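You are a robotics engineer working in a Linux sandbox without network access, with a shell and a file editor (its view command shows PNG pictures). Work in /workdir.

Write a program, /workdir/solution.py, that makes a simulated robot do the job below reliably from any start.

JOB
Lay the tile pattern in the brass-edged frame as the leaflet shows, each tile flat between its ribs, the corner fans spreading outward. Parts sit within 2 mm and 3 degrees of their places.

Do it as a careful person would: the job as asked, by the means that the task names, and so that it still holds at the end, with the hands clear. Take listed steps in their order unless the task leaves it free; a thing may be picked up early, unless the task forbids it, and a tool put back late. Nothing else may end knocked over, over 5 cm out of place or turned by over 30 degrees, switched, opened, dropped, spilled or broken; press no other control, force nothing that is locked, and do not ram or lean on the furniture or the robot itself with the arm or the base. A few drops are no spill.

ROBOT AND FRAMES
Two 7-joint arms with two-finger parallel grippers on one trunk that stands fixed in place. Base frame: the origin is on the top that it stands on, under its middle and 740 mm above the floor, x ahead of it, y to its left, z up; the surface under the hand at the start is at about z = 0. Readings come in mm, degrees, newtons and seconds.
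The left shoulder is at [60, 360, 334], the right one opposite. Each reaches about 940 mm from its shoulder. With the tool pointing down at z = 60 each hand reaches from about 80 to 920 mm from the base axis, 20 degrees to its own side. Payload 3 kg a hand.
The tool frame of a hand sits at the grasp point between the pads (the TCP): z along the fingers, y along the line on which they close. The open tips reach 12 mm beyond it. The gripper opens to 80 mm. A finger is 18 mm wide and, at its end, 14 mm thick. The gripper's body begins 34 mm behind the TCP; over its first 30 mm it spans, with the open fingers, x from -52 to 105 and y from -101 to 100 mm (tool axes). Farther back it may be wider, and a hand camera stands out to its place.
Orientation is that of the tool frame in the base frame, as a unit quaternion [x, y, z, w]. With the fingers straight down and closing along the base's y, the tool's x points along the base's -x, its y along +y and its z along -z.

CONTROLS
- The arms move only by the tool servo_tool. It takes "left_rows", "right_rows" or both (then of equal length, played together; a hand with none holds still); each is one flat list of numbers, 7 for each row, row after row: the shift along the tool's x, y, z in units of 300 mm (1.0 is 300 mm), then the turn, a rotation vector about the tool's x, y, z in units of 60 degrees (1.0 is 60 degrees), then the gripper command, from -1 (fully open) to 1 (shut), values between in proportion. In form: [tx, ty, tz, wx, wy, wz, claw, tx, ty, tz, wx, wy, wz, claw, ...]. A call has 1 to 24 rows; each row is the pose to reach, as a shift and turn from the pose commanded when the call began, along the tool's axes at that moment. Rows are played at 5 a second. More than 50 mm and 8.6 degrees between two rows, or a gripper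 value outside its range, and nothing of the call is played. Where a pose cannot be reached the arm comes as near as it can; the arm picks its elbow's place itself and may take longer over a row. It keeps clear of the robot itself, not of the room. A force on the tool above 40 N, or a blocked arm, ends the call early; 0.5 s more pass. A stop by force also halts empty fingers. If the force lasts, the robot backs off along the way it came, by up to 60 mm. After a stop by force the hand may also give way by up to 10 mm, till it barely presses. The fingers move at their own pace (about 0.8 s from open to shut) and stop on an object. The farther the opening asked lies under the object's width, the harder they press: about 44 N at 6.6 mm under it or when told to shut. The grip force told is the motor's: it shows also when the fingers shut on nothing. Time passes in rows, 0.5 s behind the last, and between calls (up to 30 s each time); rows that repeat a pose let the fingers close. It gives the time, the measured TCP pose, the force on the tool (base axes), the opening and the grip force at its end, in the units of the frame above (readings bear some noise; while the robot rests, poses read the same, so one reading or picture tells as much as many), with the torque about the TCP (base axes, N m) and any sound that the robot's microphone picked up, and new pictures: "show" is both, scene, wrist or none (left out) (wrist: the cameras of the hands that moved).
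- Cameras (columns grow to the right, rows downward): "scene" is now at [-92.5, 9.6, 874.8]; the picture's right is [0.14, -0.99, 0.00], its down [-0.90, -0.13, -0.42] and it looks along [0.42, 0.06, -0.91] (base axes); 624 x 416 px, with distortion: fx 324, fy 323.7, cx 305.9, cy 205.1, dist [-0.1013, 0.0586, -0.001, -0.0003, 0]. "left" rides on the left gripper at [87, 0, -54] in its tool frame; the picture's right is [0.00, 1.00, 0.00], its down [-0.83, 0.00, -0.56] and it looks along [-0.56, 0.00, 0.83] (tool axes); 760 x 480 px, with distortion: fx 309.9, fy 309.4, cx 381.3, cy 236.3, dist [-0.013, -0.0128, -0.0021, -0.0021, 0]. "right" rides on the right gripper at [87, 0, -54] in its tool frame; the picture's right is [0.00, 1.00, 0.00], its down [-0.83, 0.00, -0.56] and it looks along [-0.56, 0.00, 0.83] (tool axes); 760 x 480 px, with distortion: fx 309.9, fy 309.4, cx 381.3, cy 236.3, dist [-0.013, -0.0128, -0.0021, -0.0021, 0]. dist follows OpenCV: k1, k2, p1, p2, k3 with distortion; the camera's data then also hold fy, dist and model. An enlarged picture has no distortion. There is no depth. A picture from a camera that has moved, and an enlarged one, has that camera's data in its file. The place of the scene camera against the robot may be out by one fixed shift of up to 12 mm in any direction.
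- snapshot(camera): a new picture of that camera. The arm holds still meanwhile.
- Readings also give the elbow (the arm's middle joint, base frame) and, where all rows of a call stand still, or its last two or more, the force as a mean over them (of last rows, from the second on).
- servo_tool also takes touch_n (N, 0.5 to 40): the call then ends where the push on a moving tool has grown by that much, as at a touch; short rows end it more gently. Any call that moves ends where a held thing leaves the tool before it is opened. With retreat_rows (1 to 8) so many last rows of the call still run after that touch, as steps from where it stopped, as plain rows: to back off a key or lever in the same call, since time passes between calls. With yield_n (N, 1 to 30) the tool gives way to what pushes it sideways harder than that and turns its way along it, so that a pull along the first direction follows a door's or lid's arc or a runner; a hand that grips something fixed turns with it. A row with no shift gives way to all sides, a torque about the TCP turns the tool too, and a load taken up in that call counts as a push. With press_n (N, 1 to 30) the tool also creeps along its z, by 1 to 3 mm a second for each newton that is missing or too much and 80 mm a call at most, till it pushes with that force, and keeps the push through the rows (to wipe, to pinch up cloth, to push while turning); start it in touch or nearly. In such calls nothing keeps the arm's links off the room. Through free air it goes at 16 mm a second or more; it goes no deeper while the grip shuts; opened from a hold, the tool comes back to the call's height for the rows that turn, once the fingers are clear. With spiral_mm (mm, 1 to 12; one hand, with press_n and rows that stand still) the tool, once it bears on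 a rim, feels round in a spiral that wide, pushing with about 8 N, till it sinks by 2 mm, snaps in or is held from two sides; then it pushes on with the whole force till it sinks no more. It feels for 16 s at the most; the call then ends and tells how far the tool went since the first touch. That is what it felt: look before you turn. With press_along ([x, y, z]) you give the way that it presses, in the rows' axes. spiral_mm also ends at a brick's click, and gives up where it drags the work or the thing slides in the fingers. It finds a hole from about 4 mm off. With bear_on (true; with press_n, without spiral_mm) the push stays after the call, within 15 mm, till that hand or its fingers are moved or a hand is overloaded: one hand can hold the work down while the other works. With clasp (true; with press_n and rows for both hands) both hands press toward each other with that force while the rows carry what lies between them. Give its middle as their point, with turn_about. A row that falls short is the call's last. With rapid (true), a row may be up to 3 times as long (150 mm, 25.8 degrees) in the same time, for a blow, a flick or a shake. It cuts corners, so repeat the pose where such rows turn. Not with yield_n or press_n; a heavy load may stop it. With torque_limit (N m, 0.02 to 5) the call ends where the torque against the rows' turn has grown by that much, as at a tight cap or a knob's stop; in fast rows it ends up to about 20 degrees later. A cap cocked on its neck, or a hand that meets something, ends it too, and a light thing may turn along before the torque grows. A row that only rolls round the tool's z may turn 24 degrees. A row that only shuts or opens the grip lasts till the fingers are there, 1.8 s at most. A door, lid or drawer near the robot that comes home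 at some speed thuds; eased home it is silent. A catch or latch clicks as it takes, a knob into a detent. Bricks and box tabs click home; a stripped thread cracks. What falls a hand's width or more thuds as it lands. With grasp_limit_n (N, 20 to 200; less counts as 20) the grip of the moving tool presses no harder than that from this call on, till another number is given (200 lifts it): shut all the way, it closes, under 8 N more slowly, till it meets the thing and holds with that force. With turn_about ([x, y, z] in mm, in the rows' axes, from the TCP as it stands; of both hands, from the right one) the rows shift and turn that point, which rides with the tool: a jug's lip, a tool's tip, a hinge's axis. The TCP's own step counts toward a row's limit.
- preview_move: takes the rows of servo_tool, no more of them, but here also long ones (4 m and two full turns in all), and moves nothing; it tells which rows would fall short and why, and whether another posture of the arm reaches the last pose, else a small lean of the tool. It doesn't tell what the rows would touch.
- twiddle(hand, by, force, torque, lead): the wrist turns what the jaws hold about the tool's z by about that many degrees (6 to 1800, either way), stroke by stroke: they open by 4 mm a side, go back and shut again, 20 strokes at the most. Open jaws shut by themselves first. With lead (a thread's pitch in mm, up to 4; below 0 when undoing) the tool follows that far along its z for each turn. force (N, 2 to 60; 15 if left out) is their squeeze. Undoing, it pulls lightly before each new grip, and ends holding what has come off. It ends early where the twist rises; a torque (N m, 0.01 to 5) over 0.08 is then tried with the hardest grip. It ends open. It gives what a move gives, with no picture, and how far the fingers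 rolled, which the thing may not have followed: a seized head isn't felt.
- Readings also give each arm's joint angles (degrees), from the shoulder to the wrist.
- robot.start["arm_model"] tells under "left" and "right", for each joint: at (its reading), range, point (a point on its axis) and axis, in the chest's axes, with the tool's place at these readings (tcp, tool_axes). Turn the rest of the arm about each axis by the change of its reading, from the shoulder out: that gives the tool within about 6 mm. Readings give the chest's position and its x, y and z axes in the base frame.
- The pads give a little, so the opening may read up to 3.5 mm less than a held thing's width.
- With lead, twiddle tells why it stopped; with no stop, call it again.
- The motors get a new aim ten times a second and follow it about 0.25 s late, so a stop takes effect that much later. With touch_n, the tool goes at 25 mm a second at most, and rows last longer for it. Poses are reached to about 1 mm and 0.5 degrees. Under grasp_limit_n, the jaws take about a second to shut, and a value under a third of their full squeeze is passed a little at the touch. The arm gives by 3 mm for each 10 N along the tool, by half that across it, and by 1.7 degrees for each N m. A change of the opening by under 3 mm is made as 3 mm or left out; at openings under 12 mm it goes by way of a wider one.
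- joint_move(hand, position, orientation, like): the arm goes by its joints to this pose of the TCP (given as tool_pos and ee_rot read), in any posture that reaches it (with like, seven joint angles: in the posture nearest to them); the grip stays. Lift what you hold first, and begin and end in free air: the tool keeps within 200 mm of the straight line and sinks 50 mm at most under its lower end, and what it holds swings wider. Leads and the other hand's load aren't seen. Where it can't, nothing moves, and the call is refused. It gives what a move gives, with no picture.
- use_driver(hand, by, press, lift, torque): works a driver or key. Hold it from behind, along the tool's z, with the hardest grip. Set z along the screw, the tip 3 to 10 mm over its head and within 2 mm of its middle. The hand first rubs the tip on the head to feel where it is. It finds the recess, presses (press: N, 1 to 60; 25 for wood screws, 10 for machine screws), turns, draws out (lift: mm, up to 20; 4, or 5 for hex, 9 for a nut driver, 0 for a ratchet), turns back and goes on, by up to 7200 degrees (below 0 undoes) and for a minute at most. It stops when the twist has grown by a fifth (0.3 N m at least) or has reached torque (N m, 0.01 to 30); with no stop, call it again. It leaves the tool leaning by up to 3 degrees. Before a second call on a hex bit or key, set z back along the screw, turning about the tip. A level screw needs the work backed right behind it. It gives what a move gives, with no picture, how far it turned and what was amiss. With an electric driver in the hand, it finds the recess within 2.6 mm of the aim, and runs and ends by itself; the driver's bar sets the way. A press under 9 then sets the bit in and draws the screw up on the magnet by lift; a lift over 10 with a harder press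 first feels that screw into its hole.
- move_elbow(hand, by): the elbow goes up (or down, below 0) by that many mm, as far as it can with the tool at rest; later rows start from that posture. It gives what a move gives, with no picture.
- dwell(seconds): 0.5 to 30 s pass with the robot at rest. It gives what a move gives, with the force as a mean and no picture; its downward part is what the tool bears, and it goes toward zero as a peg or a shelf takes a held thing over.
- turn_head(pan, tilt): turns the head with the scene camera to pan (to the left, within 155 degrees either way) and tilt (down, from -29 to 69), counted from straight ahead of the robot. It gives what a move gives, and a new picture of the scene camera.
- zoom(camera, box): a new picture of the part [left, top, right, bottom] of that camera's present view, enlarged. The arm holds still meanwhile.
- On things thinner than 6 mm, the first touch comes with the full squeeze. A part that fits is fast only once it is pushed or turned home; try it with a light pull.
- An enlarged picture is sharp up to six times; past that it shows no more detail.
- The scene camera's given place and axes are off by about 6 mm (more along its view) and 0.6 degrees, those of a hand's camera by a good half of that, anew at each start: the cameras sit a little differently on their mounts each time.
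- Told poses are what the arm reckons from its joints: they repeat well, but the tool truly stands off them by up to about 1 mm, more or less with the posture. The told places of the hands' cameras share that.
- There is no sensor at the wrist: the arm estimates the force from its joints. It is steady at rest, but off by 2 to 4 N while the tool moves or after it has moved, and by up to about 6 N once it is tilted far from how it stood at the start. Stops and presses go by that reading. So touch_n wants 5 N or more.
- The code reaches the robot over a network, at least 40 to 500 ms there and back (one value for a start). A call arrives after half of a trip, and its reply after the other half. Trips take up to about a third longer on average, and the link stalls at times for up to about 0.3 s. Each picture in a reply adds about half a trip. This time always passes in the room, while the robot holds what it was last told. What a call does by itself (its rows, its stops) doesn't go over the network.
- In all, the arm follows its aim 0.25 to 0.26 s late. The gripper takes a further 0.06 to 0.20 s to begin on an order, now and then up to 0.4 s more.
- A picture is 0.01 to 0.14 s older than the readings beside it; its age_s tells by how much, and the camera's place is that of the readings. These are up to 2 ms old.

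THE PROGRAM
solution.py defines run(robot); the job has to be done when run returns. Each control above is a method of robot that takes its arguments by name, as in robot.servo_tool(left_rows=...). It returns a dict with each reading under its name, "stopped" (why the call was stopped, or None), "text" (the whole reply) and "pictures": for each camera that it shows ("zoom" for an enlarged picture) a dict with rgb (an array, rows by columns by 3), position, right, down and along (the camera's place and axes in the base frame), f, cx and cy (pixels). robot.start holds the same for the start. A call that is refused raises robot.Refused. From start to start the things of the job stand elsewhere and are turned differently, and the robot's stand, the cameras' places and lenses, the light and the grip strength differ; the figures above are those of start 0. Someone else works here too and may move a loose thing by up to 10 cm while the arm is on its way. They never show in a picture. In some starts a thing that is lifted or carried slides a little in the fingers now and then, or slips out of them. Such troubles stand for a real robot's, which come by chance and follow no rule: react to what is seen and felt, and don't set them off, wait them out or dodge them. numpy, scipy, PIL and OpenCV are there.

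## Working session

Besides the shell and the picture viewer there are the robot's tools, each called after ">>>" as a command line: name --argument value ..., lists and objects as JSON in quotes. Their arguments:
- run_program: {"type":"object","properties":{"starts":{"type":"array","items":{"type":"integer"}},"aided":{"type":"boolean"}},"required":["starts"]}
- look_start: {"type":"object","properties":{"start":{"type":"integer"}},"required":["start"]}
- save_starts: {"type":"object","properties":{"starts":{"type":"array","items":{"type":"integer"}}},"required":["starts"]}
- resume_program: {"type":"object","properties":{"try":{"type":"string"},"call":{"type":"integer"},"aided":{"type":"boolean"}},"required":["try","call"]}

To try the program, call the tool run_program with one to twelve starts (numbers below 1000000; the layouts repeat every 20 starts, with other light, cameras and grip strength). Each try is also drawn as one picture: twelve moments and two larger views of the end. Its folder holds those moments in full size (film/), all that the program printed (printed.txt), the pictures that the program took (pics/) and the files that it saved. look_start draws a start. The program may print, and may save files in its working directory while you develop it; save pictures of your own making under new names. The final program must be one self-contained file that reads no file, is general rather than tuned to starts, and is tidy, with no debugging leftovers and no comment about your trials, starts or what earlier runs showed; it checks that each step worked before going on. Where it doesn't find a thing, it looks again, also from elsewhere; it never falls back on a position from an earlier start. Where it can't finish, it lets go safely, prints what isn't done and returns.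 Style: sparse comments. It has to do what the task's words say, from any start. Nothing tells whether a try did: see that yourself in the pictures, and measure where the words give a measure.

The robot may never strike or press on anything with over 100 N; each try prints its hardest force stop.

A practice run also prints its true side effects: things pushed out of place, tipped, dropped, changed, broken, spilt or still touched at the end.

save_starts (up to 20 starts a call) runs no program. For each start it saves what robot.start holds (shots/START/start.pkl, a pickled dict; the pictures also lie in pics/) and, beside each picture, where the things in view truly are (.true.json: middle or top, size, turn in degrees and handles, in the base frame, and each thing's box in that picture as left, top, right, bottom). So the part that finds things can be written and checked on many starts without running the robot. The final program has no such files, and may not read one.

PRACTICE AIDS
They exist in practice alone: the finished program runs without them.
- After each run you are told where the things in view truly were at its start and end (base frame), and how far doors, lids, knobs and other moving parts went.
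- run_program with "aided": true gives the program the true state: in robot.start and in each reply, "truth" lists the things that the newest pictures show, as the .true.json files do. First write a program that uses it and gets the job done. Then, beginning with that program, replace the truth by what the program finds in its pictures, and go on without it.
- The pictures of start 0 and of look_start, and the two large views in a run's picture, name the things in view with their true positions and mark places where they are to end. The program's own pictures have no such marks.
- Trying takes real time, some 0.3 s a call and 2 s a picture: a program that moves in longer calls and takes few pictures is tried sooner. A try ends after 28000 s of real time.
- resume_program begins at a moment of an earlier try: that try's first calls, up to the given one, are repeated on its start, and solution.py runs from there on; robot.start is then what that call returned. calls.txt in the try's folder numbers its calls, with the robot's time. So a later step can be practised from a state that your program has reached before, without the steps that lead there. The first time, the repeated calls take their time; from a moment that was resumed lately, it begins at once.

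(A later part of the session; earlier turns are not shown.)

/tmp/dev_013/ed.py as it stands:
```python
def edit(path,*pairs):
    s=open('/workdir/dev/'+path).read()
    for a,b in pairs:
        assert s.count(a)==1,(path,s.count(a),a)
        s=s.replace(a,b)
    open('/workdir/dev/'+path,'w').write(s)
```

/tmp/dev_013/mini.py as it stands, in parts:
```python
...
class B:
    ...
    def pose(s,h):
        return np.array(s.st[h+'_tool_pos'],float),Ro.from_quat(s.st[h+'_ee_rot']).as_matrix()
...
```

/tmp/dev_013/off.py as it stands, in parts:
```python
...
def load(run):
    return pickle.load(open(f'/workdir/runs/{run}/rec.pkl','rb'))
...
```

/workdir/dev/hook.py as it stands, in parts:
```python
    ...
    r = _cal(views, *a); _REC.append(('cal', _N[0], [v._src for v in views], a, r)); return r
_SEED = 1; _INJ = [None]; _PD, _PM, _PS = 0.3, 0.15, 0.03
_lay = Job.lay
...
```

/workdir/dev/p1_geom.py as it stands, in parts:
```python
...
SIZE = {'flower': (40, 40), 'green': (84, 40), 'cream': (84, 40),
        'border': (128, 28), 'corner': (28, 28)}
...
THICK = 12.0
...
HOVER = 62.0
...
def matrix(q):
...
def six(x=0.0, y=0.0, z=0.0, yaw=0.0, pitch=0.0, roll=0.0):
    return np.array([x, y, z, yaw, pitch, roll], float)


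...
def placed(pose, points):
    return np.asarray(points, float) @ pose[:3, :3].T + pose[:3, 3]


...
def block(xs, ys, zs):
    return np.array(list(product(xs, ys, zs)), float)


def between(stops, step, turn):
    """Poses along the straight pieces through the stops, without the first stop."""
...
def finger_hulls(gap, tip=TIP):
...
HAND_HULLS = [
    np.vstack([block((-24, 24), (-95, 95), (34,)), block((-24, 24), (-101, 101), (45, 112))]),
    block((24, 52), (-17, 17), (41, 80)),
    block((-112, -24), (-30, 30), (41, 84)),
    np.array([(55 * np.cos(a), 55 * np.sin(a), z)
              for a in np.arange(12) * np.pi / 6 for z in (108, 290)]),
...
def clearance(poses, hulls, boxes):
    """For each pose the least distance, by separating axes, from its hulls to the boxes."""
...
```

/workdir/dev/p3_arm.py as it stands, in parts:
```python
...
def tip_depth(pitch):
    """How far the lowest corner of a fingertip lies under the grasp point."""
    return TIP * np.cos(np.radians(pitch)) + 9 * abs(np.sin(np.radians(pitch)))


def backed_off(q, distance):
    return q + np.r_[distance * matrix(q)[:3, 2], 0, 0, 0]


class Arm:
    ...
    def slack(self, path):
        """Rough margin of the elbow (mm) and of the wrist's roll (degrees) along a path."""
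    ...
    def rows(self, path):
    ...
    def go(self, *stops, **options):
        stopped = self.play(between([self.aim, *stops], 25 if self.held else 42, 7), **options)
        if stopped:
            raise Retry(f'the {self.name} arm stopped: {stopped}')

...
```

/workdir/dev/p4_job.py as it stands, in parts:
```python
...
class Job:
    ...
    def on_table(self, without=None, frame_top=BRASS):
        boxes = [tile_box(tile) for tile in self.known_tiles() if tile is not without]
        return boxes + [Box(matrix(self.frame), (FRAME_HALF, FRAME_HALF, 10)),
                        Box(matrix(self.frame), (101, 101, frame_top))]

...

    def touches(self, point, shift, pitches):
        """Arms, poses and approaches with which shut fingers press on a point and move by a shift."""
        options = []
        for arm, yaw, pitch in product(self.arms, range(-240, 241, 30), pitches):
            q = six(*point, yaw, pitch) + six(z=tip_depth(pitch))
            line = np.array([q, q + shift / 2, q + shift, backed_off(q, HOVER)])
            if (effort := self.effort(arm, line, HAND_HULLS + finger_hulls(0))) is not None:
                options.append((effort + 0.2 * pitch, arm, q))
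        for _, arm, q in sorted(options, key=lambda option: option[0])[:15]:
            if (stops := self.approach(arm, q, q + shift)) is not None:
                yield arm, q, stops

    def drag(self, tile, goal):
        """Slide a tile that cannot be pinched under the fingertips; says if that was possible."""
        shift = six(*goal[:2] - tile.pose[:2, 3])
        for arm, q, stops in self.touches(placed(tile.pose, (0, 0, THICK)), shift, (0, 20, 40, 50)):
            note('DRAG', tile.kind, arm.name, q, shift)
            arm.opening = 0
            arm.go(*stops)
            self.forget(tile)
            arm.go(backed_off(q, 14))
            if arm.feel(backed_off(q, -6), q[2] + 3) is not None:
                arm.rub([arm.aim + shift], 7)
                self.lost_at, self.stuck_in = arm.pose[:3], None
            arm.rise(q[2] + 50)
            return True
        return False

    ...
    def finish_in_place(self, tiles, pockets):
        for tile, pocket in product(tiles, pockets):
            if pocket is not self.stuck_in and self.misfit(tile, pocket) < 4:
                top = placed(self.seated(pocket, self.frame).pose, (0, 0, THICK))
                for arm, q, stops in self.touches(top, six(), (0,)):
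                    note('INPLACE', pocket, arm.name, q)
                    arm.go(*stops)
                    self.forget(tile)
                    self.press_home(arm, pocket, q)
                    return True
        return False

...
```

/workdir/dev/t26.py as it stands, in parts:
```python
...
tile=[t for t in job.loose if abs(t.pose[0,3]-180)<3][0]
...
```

```bash
cd /workdir; sed -n 286,328p dev/p4_job.py; cat dev/lg.sh dev/pv.sh dev/build.sh dev/ed.py; cat dev/exp1.py; cat dev/t26.py
```

```text
        arm, tile = grasp.arm, grasp.tile
        for turn in range(0, 360, SYMMETRY[tile.kind]):
            target = self.seated(pocket, arm.frame).pose @ at(yaw=turn)
            q = values(target @ inv(tile.pose) @ matrix(grasp.pose), arm.bearing(target[:3, 3]) - 45 * arm.side)
            q[2] = BED + THICK + TIP
            slack, free = arm.slack(q), clearance(matrix(q), HAND_HULLS, self.room())[0]
            if slack > 0 and free > -2:
                yield 40 / (free + 4) + 60 / (slack + 3) + abs(q[3] - grasp.pose[3]) / 60, target, q

    def direct_plans(self, tiles, pockets):
        return sorted(((grasp.cost + cost, grasp, pocket, target, q)
                       for tile in tiles for grasp in self.grasps(tile, self.on_table(tile), (0,))
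                       for pocket in pockets
                       for cost, target, q in self.placings(grasp, pocket)), key=lambda plan: plan[0])

    def approach(self, arm, q, goal):
        """Stops to a hover over q, if the arm can also go down to q and on to the goal."""
        if any(other is arm and norm(q - pose) < 6 for other, pose in self.failed):
            return None
        self.make_way_for(arm)
        hover = backed_off(q, HOVER)
        there = self.way(arm, arm.aim, hover, after=[backed_off(q, -12)])
        if there is None:
            self.failed.append((arm, q))
        elif self.way(arm, hover, backed_off(goal, 30), there, [backed_off(goal, -5)]) is not None:
            return there
        return None

    def difficulty(self, tile, spot, pitches):
        """The cost of the best pinch if the tile lay on this spot."""
        grasps = self.grasps(Tile(tile.kind, matrix(spot)), self.on_table(tile), pitches)
        return min((grasp.cost for grasp in grasps), default=np.inf)

    def spare_spots(self, tile):
        """Free places on the table, nearest first, from which this tile could be laid."""
        x, y = self.frame[:2]
        now = values(tile.pose)
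        spots = np.array([six(sx, y + sy, 0, now[3] + turn) for sx, sy, turn in
                          product(np.arange(190, x + 200, 25), np.arange(-500, 501, 25), (0, -45, 45, -90, 90))])
        shape = [tile_points(Tile(tile.kind, np.eye(4)))]
        spots = spots[(clearance(matrix(spots), shape, self.on_table(tile) + self.room() + self.own_body()) > 26)
                      & (norm((spots - now)[:, :2], axis=1) > 25)]
        for spot in sorted(spots, key=lambda s: norm((s - now)[:4]) + norm(s[:2] - (x, y))):
#!/bin/bash
grep -v -E "cand|calib 1 |leaflet|untwist| aim | table | grip " /workdir/runs/$1/log.txt | sed -E 's/ +/ /g; s/Pocket\(kind=//; s/\[ /[/g; s/another posture of the arm reaches the last pose/AP/; s/preview row [0-9, ]+/preview/' | cut -c1-${2:-150}
#!/bin/bash
/workdir/dev/lg.sh $1 400 | sed -E 's/the arm would meet //; s/no clear posture reaches the last pose from here/NO/; s/it does with the tool turned by//; s/degrees about.*//; s/ degrees//; s/short by //; s/ \(1 is at the shoulder\)//' | cut -c1-${2:-100}
#!/bin/bash
cd /workdir; cat dev/p1_geom.py dev/p2_vision.py dev/p3_arm.py dev/p4_job.py dev/hook.py > solution.py; python3 -m py_compile solution.py && rm -rf __pycache__
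def edit(path,*pairs):
    s=open('/workdir/dev/'+path).read()
    for a,b in pairs:
        assert s.count(a)==1,(path,s.count(a),a)
        s=s.replace(a,b)
    open('/workdir/dev/'+path,'w').write(s)

def note(*a): pass
def run(robot):
    job = Job(robot); L, R = job.arms
    for arm in job.arms:
        arm.opening = 0
        arm.go(six(400, arm.pose[1], max(arm.pose[2], 320)), six(380, 480 * arm.side, 300, 30 * arm.side), arm.parking)
    home = L.joints.copy()
    R.go(six(380, -480, 300, -30), six(330, -100, 200, 30), six(330, 150, 150, 60))
    for posture in (home, [0, -25, -65, 145, -30, 50, 10], [30, -25, -95, 145, -30, 50, 10], [0, -45, -65, 140, -45, 70, 10]):
        L.take_postures(np.linspace(L.joints, np.array(posture, float), 4)[1:])
        print('parked', L.joints.round(), L.pose.round())
        for xy in ((180, 363), (200, 280)):
          for pitch in (0, 20, 40):
            line = ''
            for yaw in range(-120, 241, 30):
                q = six(*xy, 24, yaw, pitch)
                if R.slack([q, backed_off(q, 60)]) < 0: line += '   .'; continue
                path = between([R.aim, backed_off(q, 60), backed_off(q, -8)], 200, 60)
                r = robot.preview_move(**R.rows(path))
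                t = [str(r[k]) for k in r if 'fall short' in k]
                line += '  ok' if not t else ' ' + ('A' if 'other arm' in t[0] else 'B' if 'body' in t[0] else 'J') + '%02d' % min(99, float(t[0].split('short by ')[1].split()[0]))
            print(xy, '%2d' % pitch, line)
exec(open('/workdir/dev/world.py').read())
job=world(1)
tile=[t for t in job.loose if abs(t.pose[0,3]-180)<3][0]
def ap(arm,q,g): print(arm.name,q,job.effort(arm,np.array([q,g,backed_off(q,HOVER)]),HAND_HULLS),clearance(matrix(q),HAND_HULLS,job.own_body()))
job.approach=ap
job.drag(tile,six(263,328))
```

```bash
cd /workdir; ls runs/017_start1 runs/017_start1/film | head -40; dev/pv.sh 017_start1 | head -80; ls shots | head -50; ls shots/1 shots/1/pics
```

```text
runs/017_start1:
calls.txt
film
film.png
log.txt
pics
printed.txt
rec.pkl
solution.py

runs/017_start1/film:
00_0s.png
01_42s.png
02_78s.png
03_113s.png
04_163s.png
05_231s.png
06_296s.png
07_417s.png
08_569s.png
09_711s.png
10_843s.png
11_957s.png
1 parked [-47.6 -31.7 -19.5 153. -12. 57.8 12.2]
3 parked [-31.8 -36. -34.5 152.4 -22.5 60.5 20.6]
29 calib 8 [0.08 -0.2 -4.18 -0.19 0.25 -0.11] [305.64 149.92 0. 0.1 0. 0. ] 173.0 0.64
32 bed left 24.4
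33 calib 8 [-0.1 0.08 -4.04 -0.17 0.26 -0.02] [305.46 149.79 0.1 0.1 0. 0. ] 171.25 0.4
36 unwind left 0.0 8
37 posture left [-59. -30. -9. 153. -5. 57. 7.] [1. 0. -1. -0. -0. 0. 0.] [0.11 0.11 -0.31 0.12 0.09
38 posture left [-48. -32. -20. 153. -12. 58. 12.] [0. -0. -0. 0. 0. 0. 0.] [-0.14 0.09 -0.05 0.2 0.
69 calib 10 [2.11 -1.07 3.11 0.13 -0.03 0.29] [305.08 149.92 0. -0.12 0. 0. ] 156.1 0.59
72 bed right 24.3
73 calib 10 [2.11 -1.26 3.23 0.09 -0.05 0.26] [305. 149.86 0. -0.11 0. 0. ] 165.3 0.48
85 PLAN 'flower', x=0, y=0, yaw=0) left [413.93 345.03 15.3 -32.91 0. 0. ] 0.1 17.66
87 hover flower [-0.9 -0.23 -0.45 1.05 0. 0. ] 0.53
92 held [-0.67 0.28 -15.43 90.12 -0. 0.19] 0.59
95 INJECT drop flower [310.77 154.43 53.53 -0.69 -0.18 0. ]
96 RETRY injected drop
110 fallen flower [309.43 154.03 16.46 88.59 -0.38 0.19] 1.04 0.57 1
112 PLAN 'flower', x=0, y=0, yaw=0) left [309.48 153.93 31.76 -1.4 0.19 0.38] 0.1 21.55
115 hover flower [0.52 -0.6 0.14 0.71 0. 0. ] 0.67
120 held [-0.62 0.35 -14.56 90.08 0. -0.22] 0.62
123 held [-0.65 0.08 -14.67 90.15 0. -0.27] 0.66
126 down -6.8
131 press 0.1
134 PLAN 'green', x=44, y=-22, yaw=90) left [237.88 -45.46 15.3 -115.12 0. 0. ] -89.9 10.36
136 hover green [-0.41 -0.15 -0.11 0.14 0. 0. ] 0.57
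141 held [-0.02 0.07 -15.13 -179.96 -0.22 -0. ] 0.55
145 held [0.16 -0.37 -15.27 -179.93 0.01 -0. ] 0.63
147 down 0.1
152 press 0.1
154 preview(row 5: the robot's body; 20.0 mm and 0.0; NO;  [-7.0, 11.0, 8.0] 
155 preview(row 8: the robot's body; 20.0 mm and 0.0; NO;  [-7.0, 11.0, 8.0] 
156 preview(row 9: the robot's body; 20.0 mm and 0.0; NO;  [-7.0, 11.0, 8.0] 
157 preview(row 6: the robot's body; 25.0 mm and 0.0; NO;  [-7.0, 13.0, 0.0] 
158 preview(row 8: the robot's body; 25.0 mm and 0.0; NO;  [-7.0, 13.0, 0.0] 
159 preview(row 10: the robot's body; 25.0 mm and 0.0; NO;  [-7.0, 13.0, 0.0] 
160 preview(row 5: the robot's body; 26.0 mm and 0.0; NO;  [-1.0, 13.0, 8.0] 
161 preview(row 6: the robot's body; 26.0 mm and 0.0; NO;  [-1.0, 13.0, 8.0] 
162 preview(row 9: the robot's body; 26.0 mm and 0.0; NO;  [-1.0, 13.0, 8.0] 
166 preview(row 17: the other arm; 41.0 mm and 7.0; NO)
167 preview(row 19: the other arm; 27.0 mm and 0.0; NO)
168 preview(row 16: the robot's body; 17.0 mm and 0.0; NO;  [8.0, 13.0, 0.0] 
169 preview(row 17: the robot's body; 17.0 mm and 0.0; NO;  [8.0, 13.0, 0.0] 
170 preview(row 19: the robot's body; 17.0 mm and 0.0; NO;  [8.0, 13.0, 0.0] 
171 preview(row 16: the robot's body; 42.0 mm and 0.0; NO;  [16.0, 21.0, -14.0] 
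172 preview(row 17: the robot's body; 42.0 mm and 0.0; NO;  [16.0, 21.0, -14.0] 
173 preview(row 18: the robot's body; 42.0 mm and 0.0; NO;  [16.0, 21.0, -14.0] 
174 preview(row 16: the robot's body; 46.0 mm and 0.0; NO;  [15.0, 26.0, 0.0] 
175 preview(row 16: the robot's body; 46.0 mm and 0.0; NO;  [15.0, 26.0, 0.0] 
176 preview(row 21: the robot's body; 46.0 mm and 0.0; NO;  [15.0, 26.0, 0.0] 
176 RETRY no way to take a green tile
177 preview(row 15: the other arm; 20.0 mm and 3.0; NO;  [8.0, 29.0, 0.0] 
178 preview(row 16: the other arm; 28.0 mm and 0.0; NO;  [8.0, 29.0, 0.0] 
179 preview(row 16: the other arm; 43.0 mm and 5.0; NO)
180 preview(row 18: the other arm; 49.0 mm and 14.0; NO)
181 preview(row 15: the other arm; 29.0 mm and 8.0; NO)
182 preview(row 16: the other arm; 31.0 mm and 12.0; NO)
183 preview(row 15: the other arm; 19.0 mm and 7.0; NO;  [26.0, 15.0, 0.0] 
184 preview(row 18: the other arm; 36.0 mm and 7.0; NO;  [26.0, 15.0, 0.0] 
185 preview(row 14: the other arm; 53.0 mm and 3.0; NO)
186 preview(row 14: the other arm; 24.0 mm and 4.0; NO)
187 preview(row 16: the other arm; 25.0 mm and 0.0; NO)
188 preview(row 14: the other arm; 27.0 mm and 3.0; NO)
189 preview(row 15: the other arm; 10.0 mm and 1.0; NO)
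190 preview(row 16: the other arm; 36.0 mm and 0.0; NO)
191 preview(row 14: the other arm; 35.0 mm and 8.0; NO)
192 preview(row 15: the other arm; 12.0 mm and 3.0; NO)
193 preview(row 16: the other arm; 59.0 mm and 15.0; NO)
194 preview(row 17: the other arm; 66.0 mm and 6.0; NO;  [26.0, 15.0, 0.0] 
195 preview(row 18: the other arm; 37.0 mm and 5.0; NO;  [26.0, 15.0, 0.0] 
196 preview(row 19: the other arm; 9.0 mm and 0.0; NO;  [26.0, 15.0, 0.0] 
204 preview(row 4: the robot's body; 20.0 mm and 0.0; NO;  [-7.0, 11.0, 8.0] 
205 preview(row 6: the robot's body; 20.0 mm and 0.0; NO;  [-7.0, 11.0, 8.0] 
206 preview(row 7: the robot's body; 20.0 mm and 0.0; NO;  [-7.0, 11.0, 8.0] 
207 preview(row 4: the robot's body; 25.0 mm and 0.0; NO;  [-7.0, 13.0, 0.0] 
208 preview(row 6: the robot's body; 25.0 mm and 0.0; NO;  [-7.0, 13.0, 0.0] 
209 preview(row 7: the robot's body; 25.0 mm and 0.0; NO;  [-7.0, 13.0, 0.0] 
210 preview(row 4: the robot's body; 26.0 mm and 0.0; NO;  [-1.0, 13.0, 8.0] 
211 preview(row 5: the robot's body; 26.0 mm and 0.0; NO;  [-1.0, 13.0, 8.0] 
212 preview(row 8: the robot's body; 26.0 mm and 0.0; NO;  [-1.0, 13.0, 8.0] 
215 preview(row 15: the other arm; 39.0 mm and 6.0; NO)
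0
1
10
11
12
13
14
15
16
17
18
19
2
3
4
5
6
7
8
9
shots/1:
pics
start.pkl

shots/1/pics:
000_left.json
000_left.png
000_left.true.json
000_right.json
000_right.png
000_right.true.json
000_scene.json
000_scene.png
000_scene.true.json
```

View /workdir/runs/017_start1/film.png

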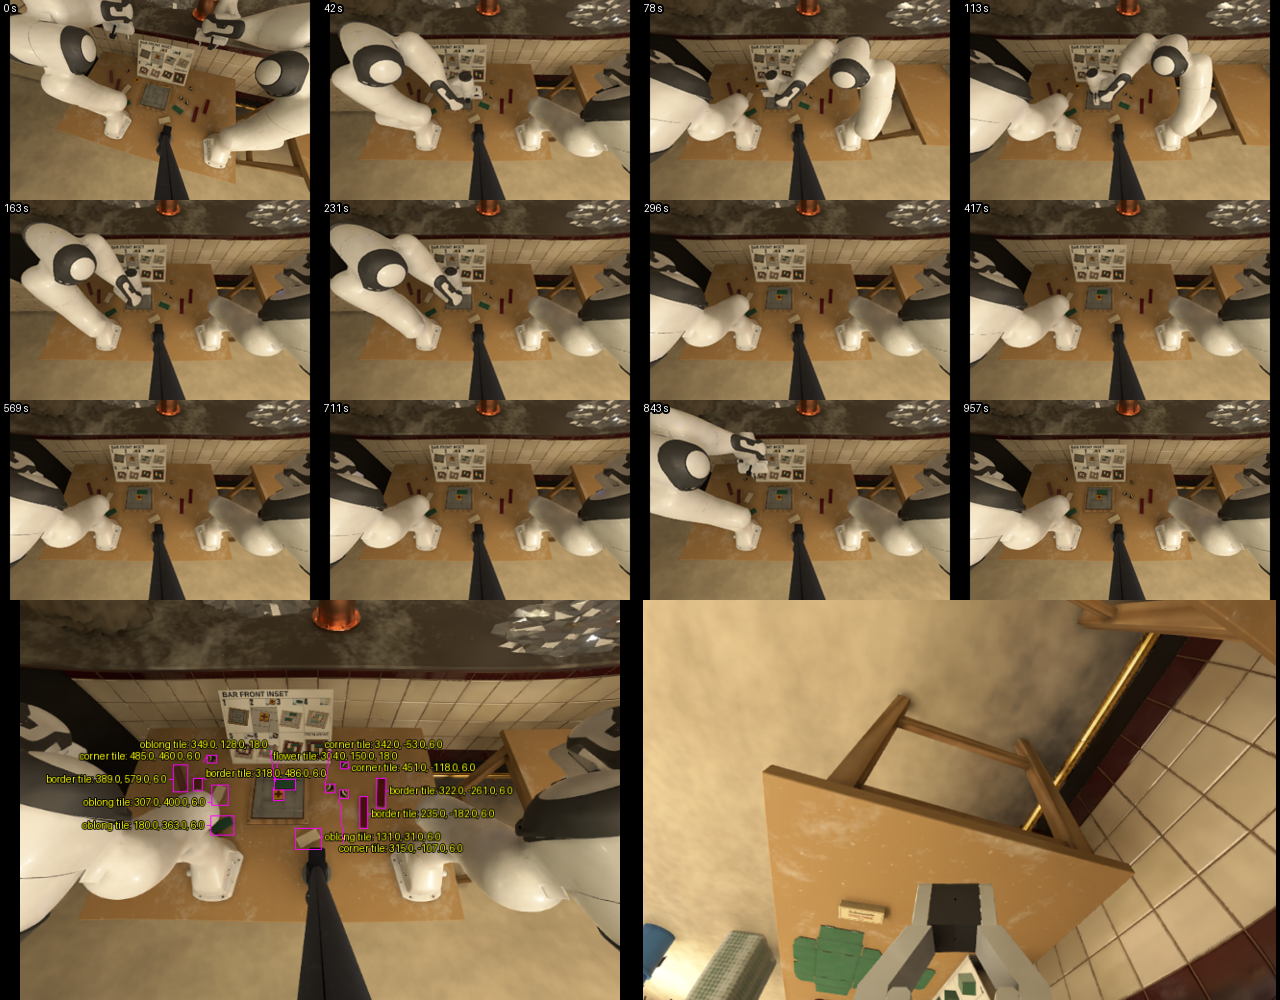

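```bash
cd /workdir; cat dev/world.py; python3 - <<'E'
import json
for c in ('scene',):
    t=json.load(open(f'shots/1/pics/000_{c}.true.json'))
    print(type(t))
    for x in (t if isinstance(t,list) else t.get('things',t)): print(str(x)[:200])
E
```

```text
exec(open('/workdir/dev/off.py').read())
exec(open('/workdir/dev/p3_arm.py').read()); exec(open('/workdir/dev/p4_job.py').read())
import re,os
def truth(s):
    T=things(s); tiles=[]; leaf=None; n=0
    for t in T:
        c=t['centre']; sz=t['size']
        if 'leaflet' in t['name']: leaf=t; continue
        if 'tile' not in t['name']: continue
        k=t['name'].split()[0]
        if k=='oblong': k='green'
        tiles.append(Tile(k,at(c[0],c[1],0,t.get('yaw',0))))
    return tiles,leaf
FR={0:(305,50),1:(305,150),2:(405,150),3:(405,0),4:(405,50),5:(405,50),6:(405,50),7:(405,-50),8:(405,50),9:(405,100),10:(355,-50),11:(405,0),12:(405,150),13:(405,100),14:(355,-50),15:(405,50),16:(405,0),17:(305,0),18:(405,50),19:(355,0)}
class Fake:
    class Refused(Exception): pass
    def __init__(s,n): s.start=pickle.load(open(f'/workdir/shots/{n}/start.pkl','rb'))
def world(s,robot=None):
    job=Job(robot or Fake(s)); tiles,leaf=truth(s)
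    job.frame=six(*FR[s])
    a=leaf['yaw']+90
    job.leaflet=at(*leaf['centre'][:2],0,a)@at(-LEAF_BACK)
    for arm in job.arms: arm.frame=job.frame; arm.aim=arm.pose=arm.parking.copy()
    job.loose=tiles
    return job
LEAF_BACK=97.0
<class 'dict'>
{'name': 'flower tile', 'centre': [413.0, 344.0, 6.0], 'size': [40.0, 40.0, 12.0], 'yaw': -122.0, 'tilt': 0, 'foot_top_z': [0.0, 12.0], 'box': [257, 160, 271, 173]}
{'name': 'oblong tile', 'centre': [180.0, 363.0, 6.0], 'size': [84.0, 40.0, 12.0], 'yaw': -59.0, 'tilt': 0, 'foot_top_z': [0.0, 12.0], 'box': [241, 208, 251, 220]}
{'name': 'border tile', 'centre': [318.0, 486.0, 6.0], 'size': [128.0, 28.0, 12.0], 'yaw': 12.0, 'tilt': 0, 'foot_top_z': [0.0, 12.0], 'box': [218, 165, 231, 189]}
{'name': 'corner tile', 'centre': [342.0, -53.0, 6.0], 'size': [28.0, 28.0, 12.0], 'yaw': -156.0, 'tilt': 0, 'foot_top_z': [0.0, 12.0], 'box': [351, 200, 360, 208]}
{'name': 'oblong tile', 'centre': [131.0, 31.0, 6.0], 'size': [84.0, 40.0, 12.0], 'yaw': 118.0, 'tilt': 0, 'foot_top_z': [0.0, 12.0], 'box': [308, 243, 334, 259]}
{'name': 'border tile', 'centre': [389.0, 579.0, 6.0], 'size': [128.0, 28.0, 12.0], 'yaw': 28.0, 'tilt': 0, 'foot_top_z': [0.0, 12.0], 'box': [206, 146, 215, 173]}
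{'name': 'corner tile', 'centre': [451.0, -118.0, 6.0], 'size': [28.0, 28.0, 12.0], 'yaw': -4.0, 'tilt': 0, 'foot_top_z': [0.0, 12.0], 'box': [372, 180, 380, 189]}
{'name': 'oblong tile', 'centre': [238.0, -45.0, 6.0], 'size': [84.0, 40.0, 12.0], 'yaw': -115.0, 'tilt': 0, 'foot_top_z': [0.0, 12.0], 'box': [337, 217, 361, 239]}
{'name': 'border tile', 'centre': [235.0, -182.0, 6.0], 'size': [128.0, 28.0, 12.0], 'yaw': -6.0, 'tilt': 0, 'foot_top_z': [0.0, 12.0], 'box': [377, 221, 393, 256]}
{'name': 'corner tile', 'centre': [485.0, 460.0, 6.0], 'size': [28.0, 28.0, 12.0], 'yaw': -120.0, 'tilt': 0, 'foot_top_z': [0.0, 12.0], 'box': [240, 143, 249, 152]}
{'name': 'oblong tile', 'centre': [307.0, 400.0, 6.0], 'size': [84.0, 40.0, 12.0], 'yaw': 161.0, 'tilt': 0, 'foot_top_z': [0.0, 12.0], 'box': [231, 175, 253, 196]}
{'name': 'border tile', 'centre': [322.0, -261.0, 6.0], 'size': [128.0, 28.0, 12.0], 'yaw': -9.0, 'tilt': 0, 'foot_top_z': [0.0, 12.0], 'box': [400, 206, 417, 238]}
{'name': 'corner tile', 'centre': [315.0, -107.0, 6.0], 'size': [28.0, 28.0, 12.0], 'yaw': 72.0, 'tilt': 0, 'foot_top_z': [0.0, 12.0], 'box': [363, 208, 374, 219]}
{'name': 'leaflet', 'centre': [554.0, 150.0, 133.0], 'size': [420.0, 193.0, 265.0], 'yaw': -90.0, 'tilt': 0, 'foot_top_z': [0.0, 265.0], 'box': [264, 82, 385, 180]}
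```

```bash
cd /workdir; cat > dev/exp2.py <<'E'

def note(*a): pass
def run(robot):
    job = Job(robot); L, R = job.arms
    for arm in job.arms:
        arm.opening = 0
        arm.go(six(400, arm.pose[1], max(arm.pose[2], 320)), six(380, 480 * arm.side, 300, 30 * arm.side), arm.parking)
    def grid(A, yaws, pitches):
        print(A.name, list(yaws))
        for xy in ((180, 363), (197, 334), (208, 340)):
          for pitch in pitches:
            line = ''
            for yaw in yaws:
                q = six(*xy, 12 + tip_depth(pitch), yaw, pitch)
                if A.slack([q, backed_off(q, 60)]) < 0: line += '   .'; continue
                path = between([A.aim, backed_off(q, 60), backed_off(q, -4)], 200, 60)
                r = robot.preview_move(**A.rows(path))
                t = [str(r[k]) for k in r if 'fall short' in k]
                line += '  ok' if not t else ' ' + ('A' if 'other arm' in t[0] else 'B' if 'body' in t[0] else 'J') + '%02d' % min(99, float(t[0].split('short by ')[1].split()[0]))
            print(xy, '%2d' % pitch, line)
    L.go(six(380, 480, 300, 30), six(350, 330, 150, 0, 30))
    grid(L, range(-90, 61, 30), (30, 40, 50, 55))
    L.go(six(380, 480, 300, 30), L.parking)
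    R.go(six(380, -480, 300, -30), six(330, -100, 200, 30), six(330, 150, 150, 60))
    grid(R, range(-120, 241, 30), (0, 20, 40))
E
cat dev/p1_geom.py dev/p2_vision.py dev/p3_arm.py dev/p4_job.py dev/exp2.py > solution.py
```

```text
(no output)
```

>>> run_program --starts '[1]' --aided true

```text
start 1: the program ran to its end; ended at 77 s after 110 calls; force stops 0; side effects: none; picture: runs/018_start1/film.png
truly, at the start (base frame, mm): flower tile middle [413.0, 344.0, 6.0], turned -122.0 degrees; oblong tile middle [180.0, 363.0, 6.0], turned -59.0 degrees; border tile middle [318.0, 486.0, 6.0], turned 12.0 degrees; corner tile middle [342.0, -53.0, 6.0], turned -156.0 degrees; oblong tile middle [131.0, 31.0, 6.0], turned 118.0 degrees; border tile middle [389.0, 579.0, 6.0], turned 28.0 degrees; corner tile middle [451.0, -118.0, 6.0], turned -4.0 degrees; oblong tile middle [238.0, -45.0, 6.0], turned -115.0 degrees; border tile middle [235.0, -182.0, 6.0], turned -6.0 degrees; corner tile middle [485.0, 460.0, 6.0], turned -120.0 degrees; oblong tile middle [307.0, 400.0, 6.0], turned 161.0 degrees; border tile middle [322.0, -261.0, 6.0], turned -9.0 degrees; corner tile middle [315.0, -107.0, 6.0], turned 72.0 degrees; leaflet middle [554.0, 150.0, 133.0], turned -90.0 degrees
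truly, at the end (base frame, mm): flower tile middle [413.0, 344.0, 6.0], turned -122.0 degrees; oblong tile middle [180.0, 363.0, 6.0], turned -59.0 degrees; border tile middle [318.0, 486.0, 6.0], turned 12.0 degrees; corner tile middle [342.0, -53.0, 6.0], turned -156.0 degrees; oblong tile middle [131.0, 31.0, 6.0], turned 118.0 degrees; border tile middle [389.0, 579.0, 6.0], turned 28.0 degrees; corner tile middle [451.0, -118.0, 6.0], turned -4.0 degrees; oblong tile middle [238.0, -45.0, 6.0], turned -115.0 degrees; border tile middle [235.0, -182.0, 6.0], turned -6.0 degrees; corner tile middle [485.0, 460.0, 6.0], turned -120.0 degrees; oblong tile middle [307.0, 400.0, 6.0], turned 161.0 degrees; border tile middle [322.0, -261.0, 6.0], turned -9.0 degrees; corner tile middle [315.0, -107.0, 6.0], turned 72.0 degrees; leaflet middle [554.0, 150.0, 133.0], turned -90.0 degrees
left [-90, -60, -30, 0, 30, 60]
(180, 363) 30    .   .   .   .   .   .
(180, 363) 40    .   .   .   .   .   .
(180, 363) 50    .   . B17 B12 B17   .
(180, 363) 55    . B37 B05  ok B05 B19
(197, 334) 30    .   .   .   .   .   .
(197, 334) 40    .   . B16 B15   .   .
(197, 334) 50    .  ok  ok  ok  ok   .
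(197, 334) 55  B63  ok  ok  ok  ok B32
(208, 340) 30    .   .   .   .   .   .
(208, 340) 40    .   .  ok  ok  ok   .
(208, 340) 50    .  ok  ok  ok  ok B20
(208, 340) 55  B64  ok  ok  ok  ok B16
right [-120, -90, -60, -30, 0, 30, 60, 90, 120, 150, 180, 210, 240]
(180, 363)  0    .   .   . A90 A90 B99 B99 B99 B99 A90 A90 A90 A85
(180, 363) 20    .   .   . A20 A32   .   .   .   . A99 A56 A55 A07
(180, 363) 40    .   .   . B39 B39   .   .   .   .   . A79 A85 A31
(197, 334)  0    .   .   . B68 A59 B78 A97 A94 A59 A59 A56 A53 A53
(197, 334) 20    .   .   . B55 B55 A39   .   . A99 A99 A39 A39 A54
(197, 334) 40    .   .   . B16 B15   .   .   .   . A15 A64 A65 A22
(208, 340)  0    .   .   . B66 B59 B49 B77 B78 B56 A39 A39 A39 A37
(208, 340) 20    .   .   . B55 B55 A30   .   . A99 A99 A33 A36 A50
(208, 340) 40    .   .   .  ok  ok   .   .   .   . A15 A64 A62 A20
```

```bash
cd /workdir/dev; python3 - <<'E'
from ed import edit
edit('p4_job.py',
('''    def touches(self, point, shift, pitches):
        """Arms, poses and approaches with which shut fingers press on a point and move by a shift."""
        options = []
        for arm, yaw, pitch in product(self.arms, range(-240, 241, 30), pitches):
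            q = six(*point, yaw, pitch) + six(z=tip_depth(pitch))
            line = np.array([q, q + shift / 2, q + shift, backed_off(q, HOVER)])
            if (effort := self.effort(arm, line, HAND_HULLS + finger_hulls(0))) is not None:
                options.append((effort + 0.2 * pitch, arm, q))
''','''    def touches(self, points, shift, pitches):
        """Arms, poses and approaches with which shut fingers press on a point and move by a shift."""
        options, around = [], self.on_table()
        for point, arm, yaw, pitch in product(points, self.arms, range(-240, 241, 30), pitches):
            q = six(*point, yaw, pitch) + six(z=tip_depth(pitch))
            line = np.array([q, q + shift / 2, q + shift, backed_off(q, HOVER)])
            effort = self.effort(arm, line, HAND_HULLS + finger_hulls(0))
            if effort is not None and clearance(matrix(line), HAND_HULLS, around).min() > 0:
                options.append((effort + 0.2 * pitch + norm(point - points[0]) / 8, arm, q))
'''),
('''        for arm, q, stops in self.touches(placed(tile.pose, (0, 0, THICK)), shift, (0, 20, 40, 50)):
''','''        end = SIZE[tile.kind][0] / 2 - 9
        points = placed(tile.pose, block((0, -end, end), (0,), (THICK,)))
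        for arm, q, stops in self.touches(points, shift, (0, 20, 40, 50)):
'''),
("in self.touches(top, six(), (0,)):","in self.touches([top], six(), (0,)):"),
)
edit('hook.py',("_PD, _PM, _PS = 0.3, 0.15, 0.03","_PD, _PM, _PS = 0.3, 0.15, 0.03"))
E
./build.sh; python3 t26.py
```

```text
Traceback (most recent call last):
  File "/workdir/dev/t26.py", line 2, in <module>
    job=world(1)
  File "<string>", line 21, in world
TypeError: 'NoneType' object is not subscriptable
```

>>> run_program --starts '[1]'

```text
start 1: the program ran to its end; ended at 1233 s after 691 calls; force stops 2, the hardest at 40 N; side effects: none; picture: runs/019_start1/film.png
truly, at the start (base frame, mm): flower tile middle [413.0, 344.0, 6.0], turned -122.0 degrees; oblong tile middle [180.0, 363.0, 6.0], turned -59.0 degrees; border tile middle [318.0, 486.0, 6.0], turned 12.0 degrees; corner tile middle [342.0, -53.0, 6.0], turned -156.0 degrees; oblong tile middle [131.0, 31.0, 6.0], turned 118.0 degrees; border tile middle [389.0, 579.0, 6.0], turned 28.0 degrees; corner tile middle [451.0, -118.0, 6.0], turned -4.0 degrees; oblong tile middle [238.0, -45.0, 6.0], turned -115.0 degrees; border tile middle [235.0, -182.0, 6.0], turned -6.0 degrees; corner tile middle [485.0, 460.0, 6.0], turned -120.0 degrees; oblong tile middle [307.0, 400.0, 6.0], turned 161.0 degrees; border tile middle [322.0, -261.0, 6.0], turned -9.0 degrees; corner tile middle [315.0, -107.0, 6.0], turned 72.0 degrees; leaflet middle [554.0, 150.0, 133.0], turned -90.0 degrees
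truly, at the end (base frame, mm): flower tile middle [305.0, 149.0, 18.0], turned -91.0 degrees; oblong tile middle [261.0, 173.0, 18.0], turned -90.0 degrees; border tile middle [305.0, 233.0, 18.0], turned 0.0 degrees; corner tile middle [223.0, 68.0, 18.0], turned 180.0 degrees; oblong tile middle [283.0, 107.0, 18.0], turned 180.0 degrees; border tile middle [305.0, 68.0, 18.0], turned 0.0 degrees; corner tile middle [387.0, 231.0, 18.0], turned 0.0 degrees; oblong tile middle [349.0, 128.0, 18.0], turned -89.0 degrees; border tile middle [387.0, 150.0, 18.0], turned -90.0 degrees; corner tile middle [387.0, 67.0, 18.0], turned -90.0 degrees; oblong tile middle [327.0, 194.0, 18.0], turned 179.0 degrees; border tile middle [223.0, 150.0, 18.0], turned 90.0 degrees; corner tile middle [222.0, 233.0, 18.0], turned 90.0 degrees
Trying again: the cream tile is not where it was
Trying again: the left arm stopped: the arm fell short
Trying again: something is in the way of the fingers
```

```bash
cd /workdir; dev/pv.sh 019_start1 130 | grep -v -E " (held|hover|down|press) " | sed -n 8,120p
```

```text
38 posture left [-48. -32. -20. 153. -12. 58. 12.] [-0. 0. 0. 0. 0. 0. -0.] [-0.15 -0.09 0.54 -0.11 0.01 0.02]
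69 calib 10 [2.01 -1.09 3.05 -0.02 0.02 0.3 ] [304.97 149.94 0. 0.02 0. 0. ] 154.9 0.57
72 bed right 24.3
73 calib 10 [1.93 -1.23 3.17 -0.04 0.02 0.27] [304.85 149.88 0. 0.03 0. 0. ] 165.9 0.46
85 PLAN 'flower', x=0, y=0, yaw=0) left [413.79 345.11 15.3 -32.84 0. 0. ] 0.07 17.65
110 PLAN 'green', x=44, y=-22, yaw=90) left [238. -45.57 15.3 -115.15 0. 0. ] -89.93 10.36
135 DRAG green left [196.7 335.66 26.8 30. 50. 0. ] [83.15 -34.44 0. 0. 0. 0. ]
157 fallen green [246.66 334.05 -0.57 -58.95 0.32 -0.46] 1.38 0.53 1.0
159 PLAN 'green', x=-44, y=22, yaw=90) right [246.66 334.05 15.3 121.05 0. 0. ] 90.03 30.81
182 preview(row 4: the robot's body; 15.0 mm and 0.0; NO;  [-7.0, 13.0, 0.0] 
183 preview(row 5: the robot's body; 15.0 mm and 0.0; NO;  [-7.0, 13.0, 0.0] 
184 preview(row 7: the robot's body; 15.0 mm and 0.0; NO;  [-7.0, 13.0, 0.0] 
185 preview(row 4: the robot's body; 15.0 mm and 0.0; NO;  [-7.0, 13.0, 0.0] 
186 preview(row 6: the robot's body; 15.0 mm and 0.0; NO;  [-7.0, 13.0, 0.0] 
187 preview(row 7: the robot's body; 15.0 mm and 0.0; NO;  [-7.0, 13.0, 0.0] 
190 unwind right 8.35 80
191 posture right [-160. 85. 114. 146. -64. 103. 55.] [-0. -1. -0. 0. 0. -1. -1.] [-0.14 0.17 -0.07 0.13 0.15 0.08]
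192 posture right [-150. 75. 104. 146. -60. 102. 52.] [0. -0. -0. 0. -0. -0. 0.] [0.24 0.08 -0.58 -0.05 0.03 -0.11]
193 posture right [-140. 64. 94. 146. -56. 101. 49.] [0. 2. 0. -0. -1. 1. 1.] [0.3 -0.16 0.3 -0.02 -0.08 0.19]
194 posture right [-129. 54. 83. 145. -52. 100. 46.] [0. -4. -1. 0. 2. -3. -2.] [-0.13 -0.17 -0.11 -0.24 0.03 -0.24]
195 posture right [-119. 44. 73. 145. -48. 99. 43.] [-0. -0. 0. 0. -0. -0. -0.] [0.11 0.18 0.15 0.38 -0.11 0.3 ]
196 posture right [-108. 33. 62. 145. -44. 98. 40.] [4. -4. -3. 0. 2. -3. -2.] [0.37 0.36 -0.41 0.16 0.14 0.2 ]
197 posture right [-98. 23. 52. 145. -41. 96. 37.] [-1. 0. 1. 0. -0. 0. 1.] [-0.56 -0.14 0.07 -0.11 -0.19 -0.08]
198 posture right [-89. 15. 39. 146. -38. 91. 35.] [4. -1. -4. 0. 1. -1. -1.] [0.38 0.04 -0.36 -0.04 0.09 0.08]
199 posture right [-79. 6. 27. 147. -36. 86. 33.] [3. -0. -3. -0. 0. -0. -0.] [0.25 0.38 -0.27 -0.05 0.21 -0.17]
200 posture right [-70. -2. 15. 148. -33. 81. 30.] [-8. -0. 8. 0. 0. -0. -0.] [-0.01 0.02 -0.46 -0.1 0.11 0.16]
201 posture right [-61. -11. 3. 149. -30. 76. 28.] [1. -0. -1. 0. -0. -0. 0.] [0.13 0.13 -0.63 -0.16 -0.03 0.1 ]
202 posture right [-51. -19. -10. 150. -28. 71. 25.] [0. 0. -0. 0. -0. 0. 0.] [-0.11 0.14 -0.19 -0.05 0.1 -0.18]
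203 posture right [-42. -28. -22. 151. -25. 65. 23.] [-0. 0. 0. -0. 0. -0. -0.] [-0.01 0.05 0.07 -0.06 0.02 0.06]
204 posture right [-32. -36. -34. 153. -22. 60. 21.] [-1. 0. 1. 0. 1. -0. -0.] [-0.47 0.7 -0.38 -0.04 0.05 -0.03]
205 preview(row 16: the robot's body; 14.0 mm and 0.0; NO;  [-7.0, 13.0, 0.0] 
206 preview(row 14: the robot's body; 12.0 mm and 0.0; NO;  [-14.0, 4.0, 0.0] 
207 preview(row 19: the robot's body; 12.0 mm and 0.0; NO;  [-14.0, 4.0, 0.0] 
208 preview(row 16: the robot's body; 14.0 mm and 0.0; NO;  [-7.0, 13.0, 0.0] 
209 preview(row 18: the robot's body; 14.0 mm and 0.0; NO;  [-7.0, 13.0, 0.0] 
210 preview(row 19: the robot's body; 14.0 mm and 0.0; NO;  [-14.0, 4.0, 0.0] 
211 preview(row 21: the robot's body; 14.0 mm and 0.0; NO;  [-14.0, 4.0, 0.0] 
212 preview(row 14: the robot's body; 45.0 mm and 0.0; NO;  [-7.0, 13.0, 0.0] 
213 preview(row 15: the robot's body; 45.0 mm and 0.0; NO;  [-7.0, 13.0, 0.0] 
214 preview(row 18: the robot's body; 45.0 mm and 0.0; NO;  [-7.0, 13.0, 0.0] 
215 preview(row 14: the robot's body; 14.0 mm and 0.0; NO;  [-7.0, 13.0, 0.0] 
216 preview(row 22: the robot's body; 14.0 mm and 0.0; NO;  [-7.0, 13.0, 0.0] 
217 preview(row 16: the robot's body; 48.0 mm and 0.0; NO;  [-7.0, 13.0, 0.0] 
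218 preview(row 12: the robot's body; 12.0 mm and 0.0; NO;  [-7.0, 13.0, 3.0] 
219 preview(row 14: the robot's body; 12.0 mm and 0.0; NO;  [-7.0, 13.0, 3.0] 
220 preview(row 15: the robot's body; 12.0 mm and 0.0; NO;  [-7.0, 13.0, 3.0] 
221 preview(row 12: the robot's body; 9.0 mm and 0.0; NO;  [-7.0, 12.0, 5.0] 
222 preview(row 14: the robot's body; 9.0 mm and 0.0; NO;  [-7.0, 12.0, 5.0] 
223 preview(row 16: the robot's body; 9.0 mm and 0.0; NO;  [-7.0, 12.0, 5.0] 
224 preview(row 18: the robot's body; 12.0 mm and 0.0; NO;  [-14.0, 4.0, 2.0] 
225 preview(row 22: the robot's body; 12.0 mm and 0.0; NO;  [-14.0, 4.0, 2.0] 
226 preview(row 17: the robot's body; 11.0 mm and 0.0; NO;  [-14.0, 4.0, 2.0] 
227 preview(row 17: the robot's body; 11.0 mm and 0.0; NO;  [-14.0, 4.0, 2.0] 
228 preview(row 21: the robot's body; 11.0 mm and 0.0; NO;  [-14.0, 4.0, 2.0] 
229 preview(row 12: the robot's body; 5.0 mm and 0.0; NO;  [-6.0, 11.0, 8.0] 
230 preview(row 13: the robot's body; 5.0 mm and 0.0; NO;  [-6.0, 11.0, 8.0] 
231 preview(row 18: the robot's body; 5.0 mm and 0.0; NO;  [-6.0, 11.0, 8.0] 
232 preview(row 18: the robot's body; 9.0 mm and 0.0; NO;  [-14.0, 4.0, 4.0] 
233 preview(row 20: the robot's body; 9.0 mm and 0.0; NO;  [-14.0, 4.0, 4.0] 
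234 preview(row 13: the robot's body; 9.0 mm and 0.0; NO;  [-7.0, 13.0, 3.0] 
235 preview(row 14: the robot's body; 9.0 mm and 0.0; NO;  [-7.0, 13.0, 3.0] 
236 preview(row 15: the robot's body; 9.0 mm and 0.0; NO;  [-7.0, 13.0, 3.0] 
238 RELAY cream left [131.1 30.85 18.21 -62.22 40. 0. ] [190. -25.18 18.21 -17.22 40. -0. ] 44.11
256 PLAN 'cream', x=-22, y=-44, yaw=0) left [189.56 -25.2 15.3 -197.61 0. 0. ] -179.93 10.11
278 RELAY cream left [306.67 400.07 17.64 -19.07 20. -0. ] [315. 349.82 17.64 -19.07 20. -0. ] 13.17
298 PLAN 'cream', x=22, y=44, yaw=0) right [314.7 350.39 15.3 -19.22 0. 0. ] 0.03 18.87
301 RETRY the cream tile is not where it was
313 fallen cream [222.66 350.23 -0.78 -12.98 -0.03 0.34] 1.45 0.54 1.0
314 preview(row 1: the other arm; 15.0 mm and 6.0; AP)
315 preview(row 4: the other arm; 30.0 mm and 2.0; AP)
316 preview(row 4: the other arm; 25.0 mm and 0.0; AP)
317 preview(row 1: the other arm; 32.0 mm and 11.0; AP)
318 preview(row 3: the other arm; 10.0 mm and 1.0; AP)
319 preview(row 5: the other arm; 31.0 mm and 1.0; AP)
320 preview(row 1: the other arm; 34.0 mm and 11.0; AP)
321 preview(row 3: the other arm; 73.0 mm and 6.0; AP)
322 preview(row 5: the other arm; 46.0 mm and 0.0; AP)
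323 preview(row 1: the other arm; 39.0 mm and 12.0; AP)
324 preview(row 1: the other arm; 65.0 mm and 0.0; AP)
325 preview(row 6: the other arm; 42.0 mm and 6.0; AP)
326 preview(row 1: the other arm; 43.0 mm and 12.0; NO;  [3.0, 15.0, 0.0] 
327 preview(row 3: the other arm; 60.0 mm and 13.0; NO;  [3.0, 15.0, 0.0] 
328 preview(row 1: the other arm; 39.0 mm and 0.0; NO;  [3.0, 15.0, 0.0] 
329 preview(row 3: the other arm; 4.0 mm and 10.0; NO;  [7.0, 29.0, 0.0] 
330 preview(row 9: the other arm; 11.0 mm and 0.0; NO;  [7.0, 29.0, 0.0] 
331 preview(row 11: the other arm; 40.0 mm and 0.0; NO;  [7.0, 29.0, 0.0] 
332 preview(row 3: the other arm; 9.0 mm and 19.0; NO;  [7.0, 29.0, 0.0] 
333 preview(row 1: the other arm; 31.0 mm and 0.0; NO;  [7.0, 29.0, 0.0] 
334 preview(row 8: the robot's body; 14.0 mm and 18.0; NO;  [7.0, 29.0, 0.0] 
335 preview(row 3: the other arm; 12.0 mm and 26.0; NO;  [7.0, 29.0, 0.0] 
336 preview(row 9: the robot's body; 3.0 mm and 1.0; NO;  [7.0, 29.0, 0.0] 
337 preview(row 10: the robot's body; 19.0 mm and 0.0; NO;  [7.0, 29.0, 0.0] 
338 preview(row 2: the other arm; 3.0 mm and 7.0; NO)
339 preview(row 2: the other arm; 30.0 mm and 0.0; NO)
340 preview(row 10: the other arm; 8.0 mm and 0.0; NO)
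342 RELAY cream right [222.66 350.23 17.64 167.02 -20. 0. ] [265. 324.82 17.64 167.02 -20. 0. ] 19.2
359 PLAN 'cream', x=22, y=44, yaw=0) right [264.67 325.06 15.3 167.06 0. 0. ] 180.03 15.17
381 unwind right 11.19 81
382 posture right [-159. 83. 114. 145. -64. 102. 55.] [0. 0. 0. -0. 0. 1. -0.] [-0.12 0.44 0.07 0.17 0.27 0.14]
383 posture right [-150. 71. 104. 143. -62. 97. 52.] [-1. -3. -0. 0. 1. -2. -1.] [0.05 -0.3 -0.1 -0.08 0.03 -0.06]
384 posture right [-141. 59. 95. 140. -61. 92. 50.] [0. 1. 0. -0. -1. 1. 0.] [-0.23 -0.42 -0.1 -0.03 0.07 -0.2 ]
385 posture right [-132. 47. 85. 138. -59. 88. 47.] [-0. 3. 0. -0. -1. 2. 1.] [-0.09 0.38 -0.35 -0.15 0.2 0.05]
386 posture right [-122. 35. 76. 136. -57. 83. 45.] [2. -4. -3. 0. 3. -3. -2.] [0.35 -0.38 -0.05 -0.21 0.24 -0.02]
387 posture right [-113. 26. 64. 136. -54. 80. 42.] [1. -1. -1. 0. 0. -1. -0.] [0.27 -0.34 -0.34 0.06 -0.07 -0.02]
388 posture right [-103. 18. 52. 138. -50. 77. 39.] [4. -2. -4. 0. 2. -2. -1.] [0.44 -0.1 0.43 0.31 0.13 0.32]
389 posture right [-93. 10. 40. 140. -46. 75. 37.] [-3. 0. 3. -0. -0. 1. 0.] [0.15 0.04 0.22 -0.09 0.02 -0.16]
390 posture right [-83. 3. 27. 142. -42. 73. 34.] [5. -0. -5. 0. 0. -0. -0.] [0.16 0.08 -0.07 0.08 -0.04 0.21]
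391 posture right [-72. -5. 15. 144. -38. 70. 31.] [2. 0. -2. -0. -0. 0. 0.] [0.38 -0.19 -0.38 0. 0.02 -0.15]
392 posture right [-62. -13. 3. 146. -34. 68. 29.] [1. -0. -1. 0. -0. 0. -0.] [-0.26 -0.05 0.27 0.33 0.09 0.31]
393 posture right [-52. -21. -9. 148. -30. 65. 26.] [1. -0. -1. 0. -0. -0. 0.] [0.27 0.43 -0.27 0.2 -0.11 0.15]
394 posture right [-42. -28. -22. 151. -26. 63. 23.] [-0. 0. 0. 0. 0. -0. -0.] [0.11 -0.09 -0.19 -0.08 0.03 0.13]
395 posture right [-32. -36. -34. 153. -22. 60. 21.] [-1. 0. 1. 0. 1. -0. -1.] [-0.07 0.4 0.12 -0.04 0.18 0.16]
397 PLAN 'border', x=0, y=-82, yaw=0) left [389.93 581.18 15.3 27.81 0. 0. ] 0.07 11.47
```

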